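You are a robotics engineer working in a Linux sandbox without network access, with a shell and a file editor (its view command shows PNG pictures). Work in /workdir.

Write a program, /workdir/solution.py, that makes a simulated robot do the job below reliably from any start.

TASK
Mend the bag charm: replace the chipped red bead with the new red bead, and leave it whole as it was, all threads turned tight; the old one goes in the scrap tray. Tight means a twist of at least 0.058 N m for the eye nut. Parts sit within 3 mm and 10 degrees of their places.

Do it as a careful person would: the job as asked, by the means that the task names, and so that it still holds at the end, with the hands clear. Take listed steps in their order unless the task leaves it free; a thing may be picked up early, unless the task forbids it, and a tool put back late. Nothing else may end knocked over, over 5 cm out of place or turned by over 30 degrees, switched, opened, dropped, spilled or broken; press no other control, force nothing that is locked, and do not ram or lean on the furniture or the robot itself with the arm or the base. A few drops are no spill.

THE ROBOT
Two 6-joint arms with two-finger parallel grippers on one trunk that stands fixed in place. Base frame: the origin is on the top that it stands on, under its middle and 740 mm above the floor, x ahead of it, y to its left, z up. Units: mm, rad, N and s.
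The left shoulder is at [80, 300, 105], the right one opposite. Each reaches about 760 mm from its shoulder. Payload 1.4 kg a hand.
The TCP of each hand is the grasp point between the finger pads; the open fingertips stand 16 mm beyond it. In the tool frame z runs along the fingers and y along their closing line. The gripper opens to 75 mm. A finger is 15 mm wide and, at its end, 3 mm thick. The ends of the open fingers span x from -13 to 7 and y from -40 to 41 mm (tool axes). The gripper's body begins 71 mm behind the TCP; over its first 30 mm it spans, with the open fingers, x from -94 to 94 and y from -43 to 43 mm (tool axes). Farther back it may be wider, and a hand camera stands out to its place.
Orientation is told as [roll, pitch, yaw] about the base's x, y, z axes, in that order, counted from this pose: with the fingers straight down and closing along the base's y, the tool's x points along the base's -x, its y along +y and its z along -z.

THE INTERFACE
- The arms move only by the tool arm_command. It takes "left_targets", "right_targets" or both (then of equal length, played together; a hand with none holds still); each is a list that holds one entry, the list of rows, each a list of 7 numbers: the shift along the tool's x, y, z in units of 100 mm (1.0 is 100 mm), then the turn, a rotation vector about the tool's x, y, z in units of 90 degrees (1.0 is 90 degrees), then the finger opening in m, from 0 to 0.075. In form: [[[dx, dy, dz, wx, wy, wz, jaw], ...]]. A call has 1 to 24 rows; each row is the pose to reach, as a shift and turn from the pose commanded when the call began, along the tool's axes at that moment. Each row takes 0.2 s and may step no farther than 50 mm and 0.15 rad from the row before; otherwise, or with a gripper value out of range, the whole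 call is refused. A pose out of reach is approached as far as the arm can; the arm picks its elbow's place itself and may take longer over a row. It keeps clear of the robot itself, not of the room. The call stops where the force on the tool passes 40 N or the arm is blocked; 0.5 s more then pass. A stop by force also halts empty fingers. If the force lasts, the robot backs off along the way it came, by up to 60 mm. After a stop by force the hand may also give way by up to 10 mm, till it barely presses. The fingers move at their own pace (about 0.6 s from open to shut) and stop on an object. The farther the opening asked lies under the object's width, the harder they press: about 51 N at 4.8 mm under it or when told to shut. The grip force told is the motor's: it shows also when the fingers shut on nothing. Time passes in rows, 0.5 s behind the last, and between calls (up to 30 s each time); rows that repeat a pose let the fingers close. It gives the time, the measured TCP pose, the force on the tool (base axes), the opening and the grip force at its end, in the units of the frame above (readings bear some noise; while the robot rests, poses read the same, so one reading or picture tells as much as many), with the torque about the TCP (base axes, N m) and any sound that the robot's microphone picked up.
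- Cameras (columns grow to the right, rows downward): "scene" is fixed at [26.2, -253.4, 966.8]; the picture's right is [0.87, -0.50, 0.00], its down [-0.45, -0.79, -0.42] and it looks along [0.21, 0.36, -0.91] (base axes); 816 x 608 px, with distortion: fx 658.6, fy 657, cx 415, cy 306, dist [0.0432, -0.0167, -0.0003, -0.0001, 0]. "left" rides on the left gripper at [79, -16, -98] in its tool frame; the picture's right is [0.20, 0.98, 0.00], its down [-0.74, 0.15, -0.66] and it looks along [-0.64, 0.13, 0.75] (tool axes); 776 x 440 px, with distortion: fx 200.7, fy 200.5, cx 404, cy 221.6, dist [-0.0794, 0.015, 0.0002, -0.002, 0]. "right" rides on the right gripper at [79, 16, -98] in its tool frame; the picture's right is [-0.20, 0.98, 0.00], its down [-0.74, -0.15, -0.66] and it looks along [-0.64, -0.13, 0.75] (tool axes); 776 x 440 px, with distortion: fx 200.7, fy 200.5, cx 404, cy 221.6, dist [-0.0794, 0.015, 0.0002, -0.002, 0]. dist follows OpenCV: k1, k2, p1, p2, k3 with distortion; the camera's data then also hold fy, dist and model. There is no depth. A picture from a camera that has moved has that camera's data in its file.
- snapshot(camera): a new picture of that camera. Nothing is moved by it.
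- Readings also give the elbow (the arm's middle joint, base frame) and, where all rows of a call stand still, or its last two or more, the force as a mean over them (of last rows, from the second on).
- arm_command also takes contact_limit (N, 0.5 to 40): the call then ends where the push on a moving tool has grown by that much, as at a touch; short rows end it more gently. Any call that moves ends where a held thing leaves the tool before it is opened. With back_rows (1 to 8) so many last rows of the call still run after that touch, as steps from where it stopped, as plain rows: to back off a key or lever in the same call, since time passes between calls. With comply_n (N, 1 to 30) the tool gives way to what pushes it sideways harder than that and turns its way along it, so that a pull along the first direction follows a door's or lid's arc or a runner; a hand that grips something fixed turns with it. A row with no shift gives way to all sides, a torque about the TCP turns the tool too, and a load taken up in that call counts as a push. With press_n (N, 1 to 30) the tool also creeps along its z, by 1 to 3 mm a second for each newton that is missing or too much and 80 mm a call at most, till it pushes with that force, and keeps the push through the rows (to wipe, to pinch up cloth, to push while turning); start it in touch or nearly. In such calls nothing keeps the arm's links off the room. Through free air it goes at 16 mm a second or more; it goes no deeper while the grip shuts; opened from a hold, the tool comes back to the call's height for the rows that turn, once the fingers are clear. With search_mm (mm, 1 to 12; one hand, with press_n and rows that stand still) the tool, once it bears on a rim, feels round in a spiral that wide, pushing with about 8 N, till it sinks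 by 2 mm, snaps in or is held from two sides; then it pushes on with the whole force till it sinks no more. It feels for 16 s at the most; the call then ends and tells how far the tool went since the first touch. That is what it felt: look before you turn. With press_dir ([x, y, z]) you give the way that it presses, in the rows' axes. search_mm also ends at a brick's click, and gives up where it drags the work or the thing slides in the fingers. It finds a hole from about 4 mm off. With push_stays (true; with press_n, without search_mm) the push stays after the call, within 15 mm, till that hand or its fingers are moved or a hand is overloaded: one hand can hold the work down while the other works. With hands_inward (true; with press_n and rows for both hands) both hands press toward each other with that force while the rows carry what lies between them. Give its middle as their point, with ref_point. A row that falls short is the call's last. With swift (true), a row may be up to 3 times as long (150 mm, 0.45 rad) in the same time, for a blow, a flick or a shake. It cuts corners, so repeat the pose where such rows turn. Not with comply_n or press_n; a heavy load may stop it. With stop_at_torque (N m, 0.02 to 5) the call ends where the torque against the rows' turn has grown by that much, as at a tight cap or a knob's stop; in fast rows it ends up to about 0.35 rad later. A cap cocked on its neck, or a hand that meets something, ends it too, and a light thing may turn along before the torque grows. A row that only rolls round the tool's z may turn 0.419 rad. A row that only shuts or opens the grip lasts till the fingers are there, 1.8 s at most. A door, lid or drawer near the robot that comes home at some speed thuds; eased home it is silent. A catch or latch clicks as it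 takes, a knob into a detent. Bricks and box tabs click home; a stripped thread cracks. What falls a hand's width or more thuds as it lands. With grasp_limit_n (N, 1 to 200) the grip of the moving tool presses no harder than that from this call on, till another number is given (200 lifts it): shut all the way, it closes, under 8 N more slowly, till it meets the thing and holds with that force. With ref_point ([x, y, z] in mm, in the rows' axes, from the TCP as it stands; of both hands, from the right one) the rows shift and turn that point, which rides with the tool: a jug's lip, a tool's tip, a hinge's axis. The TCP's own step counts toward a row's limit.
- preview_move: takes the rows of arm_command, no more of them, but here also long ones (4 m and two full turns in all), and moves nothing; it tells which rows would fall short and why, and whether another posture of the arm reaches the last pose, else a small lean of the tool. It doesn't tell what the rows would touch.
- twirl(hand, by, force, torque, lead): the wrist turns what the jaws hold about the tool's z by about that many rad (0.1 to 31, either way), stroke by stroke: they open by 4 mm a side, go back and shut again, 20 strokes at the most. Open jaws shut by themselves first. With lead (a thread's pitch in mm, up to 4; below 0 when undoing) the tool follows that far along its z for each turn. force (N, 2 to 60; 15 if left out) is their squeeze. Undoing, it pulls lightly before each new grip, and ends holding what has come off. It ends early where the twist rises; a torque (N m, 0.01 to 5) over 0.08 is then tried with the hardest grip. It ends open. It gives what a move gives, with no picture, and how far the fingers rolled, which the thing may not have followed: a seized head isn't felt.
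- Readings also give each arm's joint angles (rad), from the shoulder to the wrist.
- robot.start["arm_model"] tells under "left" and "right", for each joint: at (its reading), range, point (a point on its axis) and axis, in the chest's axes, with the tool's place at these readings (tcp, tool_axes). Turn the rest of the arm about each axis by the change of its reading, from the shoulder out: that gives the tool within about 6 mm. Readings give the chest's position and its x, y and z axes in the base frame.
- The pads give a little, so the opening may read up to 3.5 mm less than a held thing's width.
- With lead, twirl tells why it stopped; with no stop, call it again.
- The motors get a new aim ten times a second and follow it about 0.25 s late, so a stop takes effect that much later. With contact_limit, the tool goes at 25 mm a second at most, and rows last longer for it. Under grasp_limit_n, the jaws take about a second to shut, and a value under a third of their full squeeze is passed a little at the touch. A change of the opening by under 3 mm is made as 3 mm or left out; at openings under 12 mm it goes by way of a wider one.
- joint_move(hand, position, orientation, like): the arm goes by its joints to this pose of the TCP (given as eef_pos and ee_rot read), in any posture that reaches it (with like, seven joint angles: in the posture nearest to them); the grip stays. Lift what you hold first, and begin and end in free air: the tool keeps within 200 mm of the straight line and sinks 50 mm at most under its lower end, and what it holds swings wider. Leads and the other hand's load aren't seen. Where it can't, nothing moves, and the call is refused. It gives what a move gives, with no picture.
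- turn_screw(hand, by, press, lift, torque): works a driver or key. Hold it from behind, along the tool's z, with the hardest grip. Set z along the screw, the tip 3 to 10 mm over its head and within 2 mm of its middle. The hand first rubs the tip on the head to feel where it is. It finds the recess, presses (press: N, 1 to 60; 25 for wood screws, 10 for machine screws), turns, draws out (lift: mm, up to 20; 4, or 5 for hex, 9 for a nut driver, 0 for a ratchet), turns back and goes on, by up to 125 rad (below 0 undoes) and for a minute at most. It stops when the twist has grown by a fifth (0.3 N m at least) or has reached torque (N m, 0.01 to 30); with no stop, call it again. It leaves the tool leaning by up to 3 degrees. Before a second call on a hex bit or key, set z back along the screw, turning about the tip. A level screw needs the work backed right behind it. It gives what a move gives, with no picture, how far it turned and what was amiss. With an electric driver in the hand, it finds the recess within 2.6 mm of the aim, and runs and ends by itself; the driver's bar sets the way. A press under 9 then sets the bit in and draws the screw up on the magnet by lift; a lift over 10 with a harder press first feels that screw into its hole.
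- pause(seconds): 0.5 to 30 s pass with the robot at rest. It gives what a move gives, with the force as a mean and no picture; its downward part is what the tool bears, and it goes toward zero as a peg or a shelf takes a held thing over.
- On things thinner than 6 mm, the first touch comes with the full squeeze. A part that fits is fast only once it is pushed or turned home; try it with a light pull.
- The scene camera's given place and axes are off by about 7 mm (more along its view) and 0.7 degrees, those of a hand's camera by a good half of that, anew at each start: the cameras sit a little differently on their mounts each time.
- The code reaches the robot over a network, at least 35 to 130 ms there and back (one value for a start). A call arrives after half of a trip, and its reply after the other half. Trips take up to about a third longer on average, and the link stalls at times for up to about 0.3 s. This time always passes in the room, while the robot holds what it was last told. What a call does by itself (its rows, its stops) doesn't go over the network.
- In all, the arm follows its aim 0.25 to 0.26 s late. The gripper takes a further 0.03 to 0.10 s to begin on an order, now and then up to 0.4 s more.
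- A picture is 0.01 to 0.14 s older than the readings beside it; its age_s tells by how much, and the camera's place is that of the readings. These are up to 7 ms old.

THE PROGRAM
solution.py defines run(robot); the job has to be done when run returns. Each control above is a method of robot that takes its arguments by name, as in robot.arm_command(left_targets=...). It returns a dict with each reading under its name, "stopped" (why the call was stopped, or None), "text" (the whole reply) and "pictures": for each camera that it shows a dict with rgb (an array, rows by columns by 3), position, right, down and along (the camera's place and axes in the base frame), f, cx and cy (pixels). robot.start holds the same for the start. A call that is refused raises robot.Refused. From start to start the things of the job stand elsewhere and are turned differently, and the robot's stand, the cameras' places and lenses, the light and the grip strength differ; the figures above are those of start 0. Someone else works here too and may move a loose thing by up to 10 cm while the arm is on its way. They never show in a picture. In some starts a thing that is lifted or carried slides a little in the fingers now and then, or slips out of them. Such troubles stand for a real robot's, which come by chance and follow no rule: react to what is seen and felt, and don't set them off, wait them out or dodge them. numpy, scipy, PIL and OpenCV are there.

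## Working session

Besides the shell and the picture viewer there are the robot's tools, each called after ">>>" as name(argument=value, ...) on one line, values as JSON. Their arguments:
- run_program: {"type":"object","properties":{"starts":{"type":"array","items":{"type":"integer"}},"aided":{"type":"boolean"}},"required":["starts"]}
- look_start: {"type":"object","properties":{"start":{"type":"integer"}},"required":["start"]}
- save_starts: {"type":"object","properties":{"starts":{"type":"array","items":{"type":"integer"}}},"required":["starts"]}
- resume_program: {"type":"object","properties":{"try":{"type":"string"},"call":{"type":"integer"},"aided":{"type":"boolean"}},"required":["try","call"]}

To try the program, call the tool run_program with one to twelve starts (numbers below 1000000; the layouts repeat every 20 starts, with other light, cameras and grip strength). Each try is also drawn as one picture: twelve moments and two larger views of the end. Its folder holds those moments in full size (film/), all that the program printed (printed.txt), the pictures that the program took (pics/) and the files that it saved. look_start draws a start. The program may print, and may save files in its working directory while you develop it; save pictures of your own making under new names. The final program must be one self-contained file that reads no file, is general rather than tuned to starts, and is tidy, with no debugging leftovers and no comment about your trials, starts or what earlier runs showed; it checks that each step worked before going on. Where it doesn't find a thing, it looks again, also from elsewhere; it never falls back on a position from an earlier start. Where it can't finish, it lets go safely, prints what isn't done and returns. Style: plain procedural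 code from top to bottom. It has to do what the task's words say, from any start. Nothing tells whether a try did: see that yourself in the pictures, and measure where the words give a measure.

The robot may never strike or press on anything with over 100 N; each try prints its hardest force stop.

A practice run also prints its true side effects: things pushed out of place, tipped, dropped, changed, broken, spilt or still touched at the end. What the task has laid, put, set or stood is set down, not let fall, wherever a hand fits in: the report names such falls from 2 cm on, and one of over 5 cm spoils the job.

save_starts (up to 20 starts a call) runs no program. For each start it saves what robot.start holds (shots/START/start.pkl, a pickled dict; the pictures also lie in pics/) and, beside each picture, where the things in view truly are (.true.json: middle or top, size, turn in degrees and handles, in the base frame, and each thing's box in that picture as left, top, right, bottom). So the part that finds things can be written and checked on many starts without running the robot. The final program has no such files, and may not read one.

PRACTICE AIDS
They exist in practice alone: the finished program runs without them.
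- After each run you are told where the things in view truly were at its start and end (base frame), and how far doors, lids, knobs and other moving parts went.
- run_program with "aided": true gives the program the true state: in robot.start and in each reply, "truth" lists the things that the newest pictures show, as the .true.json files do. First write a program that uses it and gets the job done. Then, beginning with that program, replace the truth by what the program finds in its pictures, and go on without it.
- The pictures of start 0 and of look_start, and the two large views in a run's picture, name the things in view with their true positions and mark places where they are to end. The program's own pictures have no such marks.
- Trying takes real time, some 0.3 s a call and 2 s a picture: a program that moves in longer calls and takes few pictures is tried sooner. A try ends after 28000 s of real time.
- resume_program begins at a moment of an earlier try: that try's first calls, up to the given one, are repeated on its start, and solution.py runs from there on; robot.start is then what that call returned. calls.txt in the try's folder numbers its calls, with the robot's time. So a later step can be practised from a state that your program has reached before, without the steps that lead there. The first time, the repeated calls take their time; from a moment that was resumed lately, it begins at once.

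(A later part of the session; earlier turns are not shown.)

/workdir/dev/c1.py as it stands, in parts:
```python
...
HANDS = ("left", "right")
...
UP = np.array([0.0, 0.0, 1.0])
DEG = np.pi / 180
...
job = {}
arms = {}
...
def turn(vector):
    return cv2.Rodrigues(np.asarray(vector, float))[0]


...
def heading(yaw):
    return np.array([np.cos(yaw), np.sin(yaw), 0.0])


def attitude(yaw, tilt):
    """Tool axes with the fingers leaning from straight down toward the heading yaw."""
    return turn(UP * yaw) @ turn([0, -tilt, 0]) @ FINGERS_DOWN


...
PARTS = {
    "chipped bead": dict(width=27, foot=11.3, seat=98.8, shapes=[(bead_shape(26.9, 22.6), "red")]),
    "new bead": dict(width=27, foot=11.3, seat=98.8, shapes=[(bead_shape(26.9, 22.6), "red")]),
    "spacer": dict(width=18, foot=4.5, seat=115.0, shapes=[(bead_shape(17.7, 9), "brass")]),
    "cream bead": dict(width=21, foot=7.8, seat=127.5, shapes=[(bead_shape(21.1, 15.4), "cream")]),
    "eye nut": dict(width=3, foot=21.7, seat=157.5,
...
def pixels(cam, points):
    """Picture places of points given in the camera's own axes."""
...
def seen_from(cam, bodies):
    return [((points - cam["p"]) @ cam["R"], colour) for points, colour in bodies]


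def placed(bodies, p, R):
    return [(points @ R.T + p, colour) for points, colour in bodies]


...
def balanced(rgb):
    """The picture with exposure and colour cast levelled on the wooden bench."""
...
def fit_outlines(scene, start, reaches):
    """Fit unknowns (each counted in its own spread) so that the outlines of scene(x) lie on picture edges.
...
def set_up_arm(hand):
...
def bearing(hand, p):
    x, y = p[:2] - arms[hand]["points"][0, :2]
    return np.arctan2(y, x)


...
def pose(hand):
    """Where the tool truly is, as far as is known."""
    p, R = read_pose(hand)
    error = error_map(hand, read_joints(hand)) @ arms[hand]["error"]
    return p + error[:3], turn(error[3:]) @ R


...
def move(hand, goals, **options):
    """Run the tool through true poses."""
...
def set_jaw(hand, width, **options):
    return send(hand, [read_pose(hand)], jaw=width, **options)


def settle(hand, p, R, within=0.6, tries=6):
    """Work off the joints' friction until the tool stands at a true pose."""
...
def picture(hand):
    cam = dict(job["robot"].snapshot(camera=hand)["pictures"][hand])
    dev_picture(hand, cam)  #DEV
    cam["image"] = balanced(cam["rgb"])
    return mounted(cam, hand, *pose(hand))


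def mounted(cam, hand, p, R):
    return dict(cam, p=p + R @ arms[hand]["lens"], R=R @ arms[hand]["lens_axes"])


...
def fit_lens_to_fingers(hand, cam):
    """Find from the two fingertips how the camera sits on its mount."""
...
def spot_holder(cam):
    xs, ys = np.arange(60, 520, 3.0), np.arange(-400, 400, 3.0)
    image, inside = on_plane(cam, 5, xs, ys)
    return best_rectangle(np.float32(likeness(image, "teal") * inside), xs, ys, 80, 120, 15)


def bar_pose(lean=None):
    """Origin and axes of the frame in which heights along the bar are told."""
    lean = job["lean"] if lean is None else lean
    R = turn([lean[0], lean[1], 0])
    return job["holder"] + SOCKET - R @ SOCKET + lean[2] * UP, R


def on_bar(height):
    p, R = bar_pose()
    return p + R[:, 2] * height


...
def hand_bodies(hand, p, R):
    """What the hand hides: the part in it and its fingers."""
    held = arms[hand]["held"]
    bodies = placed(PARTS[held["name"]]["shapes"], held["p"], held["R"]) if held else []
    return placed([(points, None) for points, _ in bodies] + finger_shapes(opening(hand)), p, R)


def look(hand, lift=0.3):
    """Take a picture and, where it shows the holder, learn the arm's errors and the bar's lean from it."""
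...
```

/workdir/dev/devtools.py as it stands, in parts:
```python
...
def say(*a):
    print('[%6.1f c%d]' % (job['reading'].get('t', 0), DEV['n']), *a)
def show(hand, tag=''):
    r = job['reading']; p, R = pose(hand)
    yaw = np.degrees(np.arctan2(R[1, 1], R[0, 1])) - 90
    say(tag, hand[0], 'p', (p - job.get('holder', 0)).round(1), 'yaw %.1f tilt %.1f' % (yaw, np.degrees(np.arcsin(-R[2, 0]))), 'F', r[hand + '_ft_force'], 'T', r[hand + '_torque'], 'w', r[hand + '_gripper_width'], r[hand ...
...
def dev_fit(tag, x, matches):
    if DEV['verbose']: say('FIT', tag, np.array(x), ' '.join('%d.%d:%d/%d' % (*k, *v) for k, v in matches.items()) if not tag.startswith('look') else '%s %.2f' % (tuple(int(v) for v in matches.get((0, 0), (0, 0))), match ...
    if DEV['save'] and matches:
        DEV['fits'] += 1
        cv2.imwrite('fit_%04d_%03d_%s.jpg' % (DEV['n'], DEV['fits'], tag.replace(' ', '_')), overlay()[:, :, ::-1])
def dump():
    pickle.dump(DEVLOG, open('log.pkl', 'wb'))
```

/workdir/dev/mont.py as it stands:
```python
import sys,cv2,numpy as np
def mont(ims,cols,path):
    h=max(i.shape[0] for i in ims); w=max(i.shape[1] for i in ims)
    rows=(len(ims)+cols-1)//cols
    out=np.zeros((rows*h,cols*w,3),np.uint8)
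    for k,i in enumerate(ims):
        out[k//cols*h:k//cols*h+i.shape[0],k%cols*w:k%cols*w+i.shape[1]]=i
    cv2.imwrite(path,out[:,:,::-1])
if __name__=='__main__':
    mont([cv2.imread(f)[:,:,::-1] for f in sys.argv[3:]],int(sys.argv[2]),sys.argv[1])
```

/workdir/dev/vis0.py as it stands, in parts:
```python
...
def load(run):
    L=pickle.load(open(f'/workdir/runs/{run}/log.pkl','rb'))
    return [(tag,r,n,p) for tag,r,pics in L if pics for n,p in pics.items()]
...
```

```bash
cd /workdir; head -16 runs/005_start3/printed.txt; ls runs/005_start3/*.jpg | xargs -n1 basename | tr '\n' ' '; cat > dev/lg.py <<'E'
import pickle,cv2,numpy as np,sys,copy
from mont import mont
exec(open('/workdir/dev/c1.py').read()); exec(open('/workdir/dev/devtools.py').read())
def loadlog(run): return pickle.load(open(f'/workdir/runs/{run}/log.pkl','rb'))
def restore(e):
    job.clear(); job.update(copy.deepcopy(e['job'])); job['reading']=e['reading']; arms.clear(); arms.update(copy.deepcopy(e['arms']))
    cam=dict(e['cam']); cam['rgb']=cv2.imdecode(e['png'],1); cam['image']=balanced(cam['rgb'])
    return mounted(cam,e['hand'],*pose(e['hand']))
def cropat(cam,P,half=(45,55),k=4):
    u=pixels(cam,(P-cam['p'])@cam['R'])
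    im=cv2.getRectSubPix(cam['rgb'],(2*half[0],2*half[1]),(float(u[0]),float(u[1])))
    return cv2.resize(np.ascontiguousarray(im[::-1,::-1]),None,fx=k,fy=k,interpolation=cv2.INTER_CUBIC)
def strip(run,ns,path,z=150,half=(40,50),k=4,cols=5,hand=None):
    ims=[]
    for e in loadlog(run):
        if (ns is None or e['n'] in ns) and (hand is None or e['hand']==hand) and 'holder' in e['job']:
            cam=restore(e); im=cropat(cam,job['holder']+z*UP if np.isscalar(z) else z(e),half,k); cv2.putText(im,'%d%s'%(e['n'],e['hand'][0]),(3,18),0,.6,(0,255,0),2); ims.append(im)
    mont(ims,cols,path)
E
cd dev; python3 -c "
from lg import *
strip('005_start3',range(19,45),'/tmp/a.png')"
```

```text
[   2.8 c2] FIT fingers [ 0.53 -0.71  7.44] 0.0:25/25 0.1:35/35
[   2.8 c2] lens True
[   2.8 c2] holder [261. 104.   0.] 2.0 0.72327507
[   2.8 c3] FIT look left [ 0.02  0.2   0.14 -0.33 -0.26 -0.5   0.18  0.14  0.05] (125, 128) 0.84
[   6.1 c5] FIT fingers [-3.01 -0.7  -4.33] 0.0:37/40 0.1:30/30
[   6.1 c5] lens True
[   6.1 c6] FIT look right [ 0.5   0.29  0.38  0.33 -0.51 -0.36  0.02 -0.05 -0.01] (87, 89) 0.91
[   8.7 c8] FIT look right [-1.05 -0.02 -1.38  0.67 -0.    0.04  0.46 -0.51 -0.22] (27, 28) 0.81
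[   8.7 c8]  r p [  36.6 -160.3  147.7] yaw 7.2 tilt 34.3 F [-1.9, -4.1, -2.2] T [-0.06, 0.11, 0.09] w 75.0 0.0 
[  10.9 c10] FIT look left [ 1.43 -0.32 -1.3   0.87  0.14 -0.08 -0.06  0.21 -0.14] (116, 117) 0.81
[  13.3 c12] FIT look left [ 0.88 -0.48 -0.42  0.49 -0.94  0.84 -0.01 -0.1  -0.05] (128, 130) 0.88
[  14.7 c14] FIT look left [-0.24 -0.82 -0.17  0.3  -0.45 -0.58 -0.06 -0.11 -0.09] (137, 139) 0.84
[  18.1 c18] settled l p [ -0.4   3.7 169.5] yaw -88.1 tilt 20.0 F [-1.2, 1.1, -0.9] T [-0.03, -0.03, -0.02] w 35.0 0.1 
[  18.1 c19] FIT look left [-0.3  -0.33 -0.19  0.11 -0.25 -0.08  0.07 -0.16 -0.03] (137, 139) 0.84
[  20.8 c21] shut l p [ -0.5   3.6 169.4] yaw -88.1 tilt 20.0 F [-0.1, 0.9, 0.2] T [0.03, -0.02, -0.01] w 3.0 26.9 
[  20.8 c22] FIT look left [-0.08 -0.23 -0.23 -0.06 -0.03  0.13  0.1  -0.08 -0.1 ] (137, 139) 0.83
fit_0002_001_fingers.jpg fit_0003_002_look_left.jpg fit_0005_003_fingers.jpg fit_0006_004_look_right.jpg fit_0008_005_look_right.jpg fit_0010_006_look_left.jpg fit_0012_007_look_left.jpg fit_0014_008_look_left.jpg fit_0019_009_look_left.jpg fit_0022_010_look_left.jpg fit_0036_011_look_left.jpg fit_0039_012_look_left.jpg fit_0042_013_look_left.jpg 
```

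View /tmp/a.png

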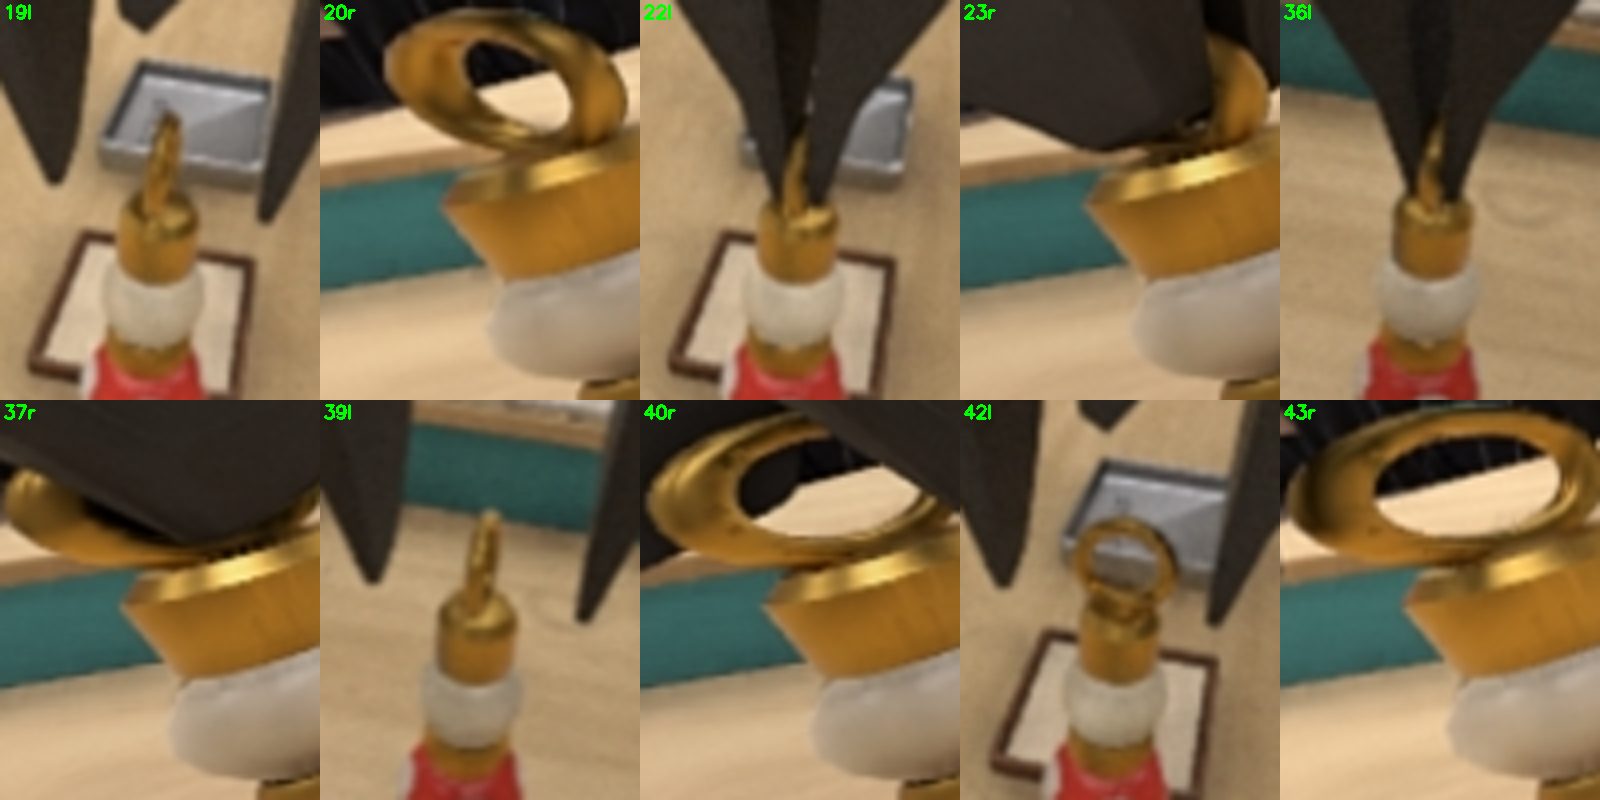

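```bash
cd /workdir/dev; cat > e3b.py <<'E'
def watch_pose(hand, dist=165, off=45*DEG, tilt=30*DEG, height=180):
    tip=job['holder']+144*UP
    b=bearing(hand,tip); side=1 if hand=='left' else -1
    R=attitude(b+side*(off-12*DEG),tilt)
    lens=job['holder']-dist*heading(b)+height*UP
    return lens-R@arms[hand]['lens'],R
def begin(robot):
    job.update(robot=robot,reading=robot.start,lean=np.zeros(3),threaded=['chipped bead','spacer','cream bead','eye nut'])
    for h in HANDS: set_up_arm(h)
    for h,s in zip(HANDS,(1,-1)):
        p,R=pose(h)
        move(h,[(p+[-40,0,40],attitude(0,8*DEG)),(np.array([270,s*230,190.]),attitude(-s*55*DEG,10*DEG))],rest=1)
        cam=picture(h); say('lens',fit_lens_to_fingers(h,cam))
        if 'holder' not in job:
            c,yaw,sc=spot_holder(mounted(cam,h,*pose(h))); say('holder',c,np.degrees(yaw),sc)
            job['holder'],job['holder_yaw']=c,yaw
        look(h)
def grip_pose(point,R,G): return point-R@G,R
def see_nut(cam,hand,z,yaw):
    def scene(x):
        p,R=bar_pose()
        return [(cam,seen_from(cam,placed(PARTS['eye nut']['shapes'],on_bar(z+x[0])+[x[2]*.4,x[3]*.4,0],R@turn(UP*(yaw+x[1]*.3)))+hand_bodies(hand,*pose(hand))))]
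    x,cov,m=fit_outlines(scene,np.zeros(4),[4,2.5,1.5,1.5]); dev_fit('nut',[z+x[0],np.degrees(yaw+x[1]*.3),x[2]*.4,x[3]*.4],m)
    return z+x[0],yaw+x[1]*.3
def run(robot):
  try:
    begin(robot)
    h='left'; C=job['holder']; b=bearing(h,C); T=20*DEG; G=np.array([1,0,12.5])
    move('right',[watch_pose('right')]); look('right'); show('right')
    yaw=job['holder_yaw']-90*DEG
    move(h,[(pose(h)[0]*[1,1,0]+[0,0,215],attitude(b,25*DEG)),grip_pose(C+195*UP,attitude(b,25*DEG),G)],jaw=35); look(h)
    move(h,[grip_pose(C+180*UP,attitude(yaw,T),G)]); look(h)
    z=157.5; ring=yaw
    job['threaded'].pop()
    move(h,[grip_pose(on_bar(z),attitude(yaw,T),G)],pace=10)
    for k in range(40):
        cam=look(h); z,_=see_nut(cam,h,z,ring)
        if k%2==0 or z>161: picture('right')
        settle(h,*grip_pose(on_bar(z),attitude(yaw,T),G),within=0.8,tries=4)
        set_jaw(h,0,grasp_limit_n=20); show(h,'shut %d'%k)
        move(h,[grip_pose(on_bar(z+0.3*a/90),attitude(yaw+a*DEG,T),G) for a in range(15,91,15)],pace=40); show(h,'turned')
        ring+=90*DEG
        if z>160:
            p,R=pose(h); move(h,[(p+4*UP,R)],pace=4); show(h,'lift'); look(h,lift=3); picture('right')
            if job['lean'][2]<1 and pose(h)[0][2]>p[2]+2.5:
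                say('FREE'); break
            move(h,[(p,R)],pace=4); job['lean'][2]=0
        set_jaw(h,33)
        move(h,[grip_pose(on_bar(z),attitude(yaw+a*DEG,T),G) for a in (60,30,0)])
    p,R=pose(h); move(h,[(p+8*UP,R)],pace=8); look(h,lift=3); picture('right')
    move(h,[(p+25*UP,R)],pace=8); look(h,lift=3); picture('right')
  finally:
    dump()
E
cat c1.py devtools.py e3b.py > ../solution.py
```

```text
(no output)
```

>>> run_program(starts=[3])

```text
start 3: the program ran to its end; ended at 514 s after 399 calls; force stops 0; side effects: none; picture: runs/006_start3/film.png
truly, at the start (base frame, mm): wooden bead middle [255.0, 100.0, 50.0], turned -90.0 degrees; turquoise bead middle [255.0, 100.0, 69.0], turned -90.0 degrees; brass spacer bead middle [255.0, 100.0, 83.0], turned -90.0 degrees; red bead middle [273.0, -17.0, 16.0], turned -89.0 degrees; brass spacer bead middle [255.0, 100.0, 115.0], turned -90.0 degrees; cream bead middle [255.0, 100.0, 128.0], turned -90.0 degrees; eye nut middle [255.0, 100.0, 152.0], turned -90.0 degrees; chipped red bead middle [255.0, 100.0, 99.0], turned -90.0 degrees; charm scrap top [280.0, -160.0, 4.0], turned -90.0 degrees; bead sorting tray middle [285.0, 295.0, 5.0], turned -90.0 degrees; scrap tray middle [280.0, -160.0, 9.0], turned -90.0 degrees; charm bar middle [255.0, 100.0, 80.0], turned -90.0 degrees; leaflet middle [627.0, 100.0, 203.0], turned -90.0 degrees; new bead tray middle [273.0, -17.0, 5.0], turned -89.0 degrees
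truly, at the end (base frame, mm): wooden bead middle [255.0, 100.0, 50.0], turned -89.0 degrees; turquoise bead middle [255.0, 100.0, 69.0], turned -88.0 degrees; brass spacer bead middle [255.0, 100.0, 83.0], turned -87.0 degrees; red bead middle [273.0, -17.0, 16.0], turned -89.0 degrees; brass spacer bead middle [255.0, 100.0, 115.0], turned -86.0 degrees; cream bead middle [255.0, 100.0, 128.0], turned -85.0 degrees; eye nut middle [255.0, 100.0, 152.0], turned -57.0 degrees; chipped red bead middle [255.0, 100.0, 99.0], turned -87.0 degrees; charm scrap top [280.0, -160.0, 4.0], turned -90.0 degrees; new bead tray middle [273.0, -17.0, 5.0], turned -89.0 degrees; charm bar middle [255.0, 100.0, 80.0], turned -89.0 degrees; scrap tray middle [280.0, -160.0, 9.0], turned -90.0 degrees; bead sorting tray middle [285.0, 295.0, 5.0], turned -90.0 degrees; leaflet middle [627.0, 100.0, 203.0], turned -90.0 degrees
45.4 c343] shut 34 l p [ -3.4  -2.  170.6] yaw -89.9 tilt 21.4 F [1.5, -0.3, 2.8] T [0.07, -0.1, 0.06] w 3.0 21.3 
[ 447.2 c344] turned l p [ -2.1  -2.8 170.6] yaw -60.7 tilt 21.4 F [1.8, 0.8, 1.9] T [-0.04, -0.03, -0.05] w 3.0 22.1 
[ 449.0 c347] FIT look left [ 0.09  0.02  0.33  0.17 -0.34  0.25  0.02  0.18 -0.03] (126, 127) 0.86
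[ 449.0 c347] FIT nut [ 157.46 3032.57   -0.08   -0.18] 0.0:53/63 0.1:15/70
[ 457.0 c352] shut 35 l p [ -2.   -1.3 169.3] yaw -89.1 tilt 20.5 F [0.7, 2.6, 0.5] T [-0.01, -0.08, 0.06] w 3.2 22.0 
[ 458.8 c353] turned l p [ -0.7  -1.7 169.4] yaw -47.7 tilt 20.7 F [2.5, -1.7, 3.8] T [0.06, 0.01, -0.15] w 3.2 21.9 
[ 460.6 c356] FIT look left [ 0.35  0.2   0.02  0.16  0.04  0.02 -0.08  0.13 -0.09] (132, 135) 0.86
[ 460.6 c356] FIT nut [ 157.5  3191.01    0.08    0.04] 0.0:52/66 0.1:44/67
[ 470.0 c362] shut 36 l p [ -2.9  -2.1 169.9] yaw -89.7 tilt 20.7 F [0.2, 2.1, 0.7] T [-0.03, -0.12, 0.01] w 3.0 22.5 
[ 472.0 c363] turned l p [ -0.3  -2.2 169.5] yaw -54.1 tilt 20.8 F [1.6, -0.1, 0.5] T [-0.03, -0.09, -0.1] w 3.0 22.1 
[ 473.8 c366] FIT look left [-0.21 -0.04 -0.04  0.05 -0.27 -0.2  -0.01  0.01 -0.13] (132, 135) 0.88
[ 473.8 c366] FIT nut [ 157.41 3209.77    0.11   -0.02] 0.0:56/66 0.1:25/68
[ 482.2 c371] shut 37 l p [ -2.2  -1.1 169.3] yaw -89.3 tilt 20.5 F [1.0, 2.8, 1.4] T [-0.07, -0.08, -0.01] w 3.0 22.2 
[ 484.2 c372] turned l p [ -1.5  -1.4 169.3] yaw -51.3 tilt 20.8 F [2.1, -0.1, 0.9] T [0.04, -0.01, -0.09] w 3.2 21.8 
[ 486.0 c375] FIT look left [ 0.25  0.17  0.01  0.14 -0.41  0.07 -0.09  0.05 -0.05] (131, 133) 0.86
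[ 486.0 c375] FIT nut [ 157.44 3366.76    0.14   -0.08] 0.0:54/66 0.1:42/68
[ 495.0 c381] shut 38 l p [ -2.5  -1.6 169.7] yaw -89.5 tilt 20.6 F [1.5, 0.9, 1.8] T [-0.01, -0.09, 0.01] w 3.0 22.5 
[ 497.1 c382] turned l p [ -0.4  -2.  170.2] yaw -49.6 tilt 20.7 F [3.8, -2.0, 3.9] T [0.14, -0.04, -0.1] w 3.0 22.9 
[ 499.1 c385] FIT look left [ 0.28  0.18  0.01  0.21  0.2   0.25 -0.06  0.09 -0.16] (133, 136) 0.90
[ 499.1 c385] FIT nut [ 157.62 3400.98    0.14   -0.02] 0.0:56/64 0.1:13/69
[ 507.7 c390] shut 39 l p [ -2.4  -1.5 169.5] yaw -89.3 tilt 20.8 F [0.7, 1.3, 1.9] T [0.0, -0.04, 0.02] w 3.0 21.5 
[ 509.7 c391] turned l p [ -1.2  -2.1 169.6] yaw -53.4 tilt 20.7 F [1.0, 1.2, 0.8] T [0.02, -0.04, -0.07] w 3.2 21.4 
[ 512.5 c395] FIT look left [ 0.03 -0.02 -0.05  0.09  0.04 -0.29 -0.1   0.15 -0.07] (132, 133) 0.87
[ 513.6 c398] FIT look left [ 0.15 -0.26  0.24 -0.05 -0.12  0.15  0.02  0.19 -0.18] (132, 133) 0.85
```

```bash
cd /workdir; grep -v "FIT look" runs/006_start3/printed.txt | cut -c1-150 | head -80
```

```text
[   2.8 c2] FIT fingers [ 0.52 -0.74  7.46] 0.0:25/25 0.1:35/35
[   2.8 c2] lens True
[   2.8 c2] holder [261. 104.   0.] 2.0 0.7127684
[   6.2 c5] FIT fingers [-3.01 -0.71 -4.33] 0.0:38/40 0.1:30/30
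[   6.2 c5] lens True
[   8.6 c8]  r p [  20.4 -110.9  130.1] yaw 31.7 tilt 28.7 F [-2.9, -5.5, -3.0] T [-0.02, 0.06, 0.06] w 75.0 0.0 
[  15.4 c14] FIT nut [157.57 -84.13  -0.11  -0.12] 0.0:59/67 0.1:22/63
[  21.2 c20] shut 0 l p [ -2.8   3.  168.4] yaw -88.5 tilt 19.7 F [-0.5, 0.9, 2.6] T [0.03, -0.05, 0.06] w 3.4 22.1 
[  22.8 c21] turned l p [ -2.8   2.  168.7] yaw -57.7 tilt 19.9 F [2.3, 0.3, 2.6] T [0.01, -0.03, -0.04] w 3.4 22.2 
[  24.6 c24] FIT nut [157.54 -33.85  -0.03  -0.13] 0.0:50/64 0.1:17/66
[  32.9 c29] shut 1 l p [ -2.2  -1.8 169.6] yaw -89.4 tilt 20.8 F [-0.5, 1.3, 1.0] T [0.0, -0.12, 0.05] w 3.0 22.9 
[  34.9 c30] turned l p [  0.4  -2.6 170.2] yaw -48.4 tilt 20.7 F [2.2, 1.0, 1.5] T [0.01, -0.02, -0.04] w 3.0 22.2 
[  36.7 c33] FIT nut [157.67 130.26   0.13  -0.07] 0.0:56/67 0.1:40/68
[  45.8 c39] shut 2 l p [ -2.8  -2.1 170.1] yaw -89.3 tilt 20.8 F [-0.8, 0.9, 0.6] T [0.08, -0.04, -0.02] w 3.0 22.1 
[  47.6 c40] turned l p [ -0.6  -1.7 170.4] yaw -51.1 tilt 20.8 F [3.5, -2.5, 2.7] T [0.07, -0.02, 0.02] w 3.0 21.9 
[  49.4 c43] FIT nut [157.56 152.51  -0.04  -0.02] 0.0:55/66 0.1:14/68
[  58.0 c48] shut 3 l p [ -0.9  -0.6 169.2] yaw -88.9 tilt 20.8 F [0.6, 1.3, 2.2] T [-0.03, -0.08, -0.01] w 3.0 22.1 
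[  60.0 c49] turned l p [ -0.3  -1.4 169.5] yaw -46.0 tilt 20.7 F [1.2, -0.5, 1.1] T [0.06, -0.04, -0.09] w 3.2 22.1 
[  61.8 c52] FIT nut [157.54 271.03   0.11  -0.11] 0.0:50/54 0.1:6/83
[  70.7 c58] shut 4 l p [ -3.6  -3.  169.5] yaw -89.7 tilt 20.9 F [0.2, 1.9, 0.7] T [-0.17, -0.14, 0.03] w 3.2 22.2 
[  72.7 c59] turned l p [ -0.3  -2.4 169.6] yaw -51.3 tilt 20.9 F [2.2, -0.3, 1.5] T [-0.03, -0.05, -0.1] w 3.2 22.1 
[  74.5 c62] FIT nut [157.39 328.4    0.18  -0.02] 0.0:55/66 0.1:19/67
[  83.3 c67] shut 5 l p [ -0.1  -1.8 169. ] yaw -89.0 tilt 20.8 F [0.1, 2.1, 2.0] T [-0.07, -0.02, -0.01] w 3.2 22.8 
[  85.2 c68] turned l p [  0.9  -2.8 169.3] yaw -51.3 tilt 20.8 F [1.0, -0.8, 1.3] T [0.03, 0.02, -0.01] w 3.2 22.6 
[  87.0 c71] FIT nut [157.52 486.97   0.13  -0.04] 0.0:57/69 0.1:41/69
[  95.8 c77] shut 6 l p [ -2.3  -2.  170. ] yaw -89.7 tilt 20.8 F [1.7, 1.5, 2.7] T [-0.09, -0.04, 0.01] w 3.0 22.6 
[  97.8 c78] turned l p [ -0.5  -2.  170.1] yaw -51.2 tilt 20.9 F [1.5, -0.6, 2.0] T [0.02, -0.02, -0.08] w 3.0 22.6 
[  99.6 c81] FIT nut [157.57 514.73   0.2    0.02] 0.0:53/66 0.1:17/69
[ 108.2 c86] shut 7 l p [ -1.6  -1.2 169.6] yaw -89.0 tilt 20.9 F [0.4, 0.6, 2.7] T [0.02, 0.02, 0.03] w 3.2 21.4 
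[ 110.0 c87] turned l p [ -0.4  -1.9 169.5] yaw -51.9 tilt 20.8 F [1.3, 0.1, 0.8] T [0.06, -0.01, -0.09] w 3.2 21.9 
[ 112.0 c90] FIT nut [157.65 666.79   0.16   0.07] 0.0:57/67 0.1:41/68
[ 120.7 c96] shut 8 l p [ -3.6  -3.  170.1] yaw -89.4 tilt 20.9 F [0.4, 1.7, -0.4] T [-0.03, -0.13, 0.03] w 3.0 21.6 
[ 122.7 c97] turned l p [ -0.1  -2.2 170.1] yaw -52.9 tilt 20.8 F [4.5, -3.4, 3.2] T [0.09, -0.09, -0.01] w 3.0 22.6 
[ 124.5 c100] FIT nut [157.65 696.27   0.11   0.01] 0.0:54/64 0.1:17/69
[ 132.8 c105] shut 9 l p [ -1.4  -1.9 169.8] yaw -89.1 tilt 21.0 F [-0.7, 1.4, 1.4] T [0.08, -0.02, -0.01] w 3.0 22.1 
[ 134.6 c106] turned l p [  0.5  -2.  170.1] yaw -49.8 tilt 20.7 F [1.5, 0.1, 1.9] T [0.01, -0.01, -0.08] w 3.0 22.2 
[ 136.4 c109] FIT nut [157.61 848.51   0.17  -0.  ] 0.0:53/67 0.1:41/68
[ 145.2 c115] shut 10 l p [ -2.   -2.3 169.3] yaw -89.5 tilt 20.9 F [-1.2, 2.4, 0.8] T [-0.05, -0.23, 0.02] w 3.2 22.7 
[ 147.4 c116] turned l p [ -0.1  -2.1 169.5] yaw -46.3 tilt 20.9 F [2.0, -1.1, 1.2] T [0.02, -0.09, -0.13] w 3.2 22.1 
[ 149.2 c119] FIT nut [157.68 882.93   0.03  -0.04] 0.0:52/65 0.1:16/70
[ 158.0 c124] shut 11 l p [  0.1  -0.8 169.1] yaw -88.7 tilt 20.8 F [0.9, 0.3, 3.1] T [0.08, 0.04, -0.01] w 3.2 22.8 
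[ 160.0 c125] turned l p [ -0.   -0.4 169. ] yaw -46.2 tilt 21.0 F [2.1, 0.8, 2.8] T [0.02, 0.03, -0.06] w 3.2 21.7 
[ 161.8 c128] FIT nut [ 157.43 1032.54    0.08   -0.02] 0.0:55/67 0.1:41/67
[ 170.8 c134] shut 12 l p [ -2.   -1.9 170. ] yaw -89.9 tilt 21.1 F [0.1, 0.8, 0.7] T [-0.04, -0.17, 0.03] w 3.0 22.1 
[ 172.8 c135] turned l p [  0.2  -2.4 169.9] yaw -52.7 tilt 20.9 F [1.1, 0.9, 2.3] T [-0.01, -0.07, -0.06] w 3.0 23.2 
[ 174.6 c138] FIT nut [ 157.47 1050.86    0.11   -0.01] 0.0:55/66 0.1:18/69
[ 183.0 c143] shut 13 l p [ -2.5  -2.7 169.7] yaw -89.3 tilt 20.7 F [0.2, 1.1, -0.5] T [-0.07, -0.08, 0.06] w 3.2 21.7 
[ 184.8 c144] turned l p [  0.1  -2.1 169.8] yaw -48.5 tilt 20.8 F [-0.4, 0.8, 0.7] T [-0.05, -0.07, -0.08] w 3.2 22.2 
[ 186.6 c147] FIT nut [ 157.71 1210.18    0.18    0.08] 0.0:51/66 0.1:45/68
[ 195.3 c153] shut 14 l p [ -1.   -0.5 169.1] yaw -88.7 tilt 20.9 F [0.5, 1.8, 1.3] T [0.14, -0.01, 0.04] w 3.0 22.5 
[ 197.2 c154] turned l p [ -0.4  -0.7 169.3] yaw -48.7 tilt 20.9 F [1.8, -0.3, 2.9] T [0.06, 0.01, -0.1] w 3.2 21.7 
[ 198.9 c157] FIT nut [ 157.68 1235.59   -0.04   -0.04] 0.0:56/66 0.1:13/69
[ 207.7 c162] shut 15 l p [ -2.4  -1.9 169.9] yaw -89.0 tilt 20.9 F [-0.1, 1.8, 0.4] T [-0.04, -0.07, 0.04] w 3.0 21.7 
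[ 209.3 c163] turned l p [ -0.7  -2.  169.7] yaw -55.3 tilt 20.9 F [2.2, -1.6, 2.2] T [-0.03, -0.06, -0.12] w 3.0 21.3 
[ 211.1 c166] FIT nut [ 157.52 1382.49    0.13    0.06] 0.0:57/67 0.1:36/68
[ 219.4 c172] shut 16 l p [ -2.4  -3.  169.6] yaw -89.6 tilt 20.9 F [-1.3, 1.9, -0.3] T [-0.1, -0.14, 0.05] w 3.0 22.4 
[ 221.4 c173] turned l p [ -0.  -3. 170.] yaw -47.1 tilt 21.0 F [0.2, 2.5, -1.7] T [-0.01, -0.06, -0.13] w 3.2 22.3 
[ 223.2 c176] FIT nut [ 157.45 1421.66   -0.02   -0.12] 0.0:54/65 0.1:14/70
[ 232.2 c181] shut 17 l p [  0.1  -0.5 169.5] yaw -88.9 tilt 20.6 F [-0.2, 1.4, 0.8] T [0.11, 0.01, -0.02] w 3.0 22.0 
[ 234.0 c182] turned l p [ -0.4  -0.3 169.5] yaw -49.6 tilt 20.7 F [0.5, 1.6, 2.7] T [0.03, 0.05, -0.08] w 3.0 22.3 
[ 235.8 c185] FIT nut [ 157.43 1568.84    0.13   -0.06] 0.0:53/66 0.1:46/67
[ 244.9 c191] shut 18 l p [ -4.3  -3.2 171.9] yaw -89.9 tilt 21.8 F [0.8, -0.4, 2.3] T [0.1, 0.01, 0.02] w 2.9 21.2 
[ 246.9 c192] turned l p [  0.6  -4.  171.9] yaw -49.6 tilt 21.4 F [2.2, 0.2, 2.4] T [-0.05, 0.04, -0.08] w 2.9 21.9 
[ 248.9 c195] FIT nut [ 157.36 1599.8     0.14    0.03] 0.0:55/64 0.1:16/70
[ 257.7 c200] shut 19 l p [ -2.4  -1.5 169.7] yaw -89.6 tilt 20.8 F [-0.6, 1.8, 0.4] T [0.0, -0.05, 0.03] w 3.0 21.9 
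[ 259.9 c201] turned l p [ -0.7  -1.8 169.9] yaw -46.9 tilt 20.8 F [2.5, -1.6, 3.2] T [0.1, -0.05, 0.0] w 3.2 22.0 
[ 261.7 c204] FIT nut [ 157.58 1751.25    0.2     0.02] 0.0:56/66 0.1:43/68
[ 270.9 c210] shut 20 l p [ -3.7  -2.7 169.5] yaw -89.9 tilt 21.0 F [1.6, -0.1, 3.5] T [0.04, -0.05, 0.02] w 3.0 22.5 
[ 272.9 c211] turned l p [ -0.3  -2.4 169.4] yaw -52.1 tilt 21.0 F [1.4, -1.1, 2.1] T [-0.04, -0.07, -0.08] w 3.0 22.4 
[ 274.8 c214] FIT nut [ 157.42 1778.24    0.04    0.06] 0.0:55/63 0.1:14/69
[ 283.3 c219] shut 21 l p [ -0.7  -1.7 169.1] yaw -89.2 tilt 20.7 F [-0.9, 1.5, 1.6] T [-0.1, -0.06, 0.03] w 3.2 22.0 
[ 285.2 c220] turned l p [ -0.   -2.2 169.1] yaw -51.4 tilt 20.5 F [1.0, 0.2, 2.1] T [0.03, 0.04, -0.03] w 3.2 22.1 
[ 287.1 c223] FIT nut [ 157.66 1925.85    0.18    0.06] 0.0:54/67 0.1:42/69
[ 295.9 c229] shut 22 l p [ -2.5  -1.4 169.8] yaw -89.4 tilt 20.9 F [0.3, 1.0, 0.5] T [-0.08, -0.11, -0.03] w 3.0 22.2 
[ 297.9 c230] turned l p [ -0.9  -1.8 169.7] yaw -51.6 tilt 20.9 F [1.3, -1.1, 1.7] T [0.01, -0.04, -0.12] w 3.0 22.2 
[ 299.7 c233] FIT nut [ 157.55 1961.84    0.03   -0.05] 0.0:53/63 0.1:16/70
[ 308.3 c238] shut 23 l p [ -2.3  -2.1 169.6] yaw -89.3 tilt 20.9 F [1.7, 0.0, 2.2] T [0.02, -0.13, 0.04] w 3.2 22.8 
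[ 310.3 c239] turned l p [ -0.9  -2.6 169.6] yaw -53.1 tilt 20.9 F [1.7, 0.9, -0.1] T [0.03, -0.03, -0.07] w 3.2 22.3 
[ 312.1 c242] FIT nut [ 157.53 2105.65    0.08    0.03] 0.0:53/67 0.1:44/68
[ 320.8 c248] shut 24 l p [ -1.8  -1.8 169.5] yaw -89.3 tilt 20.5 F [1.6, 0.9, 2.5] T [0.03, -0.03, 0.03] w 3.2 21.8 
```

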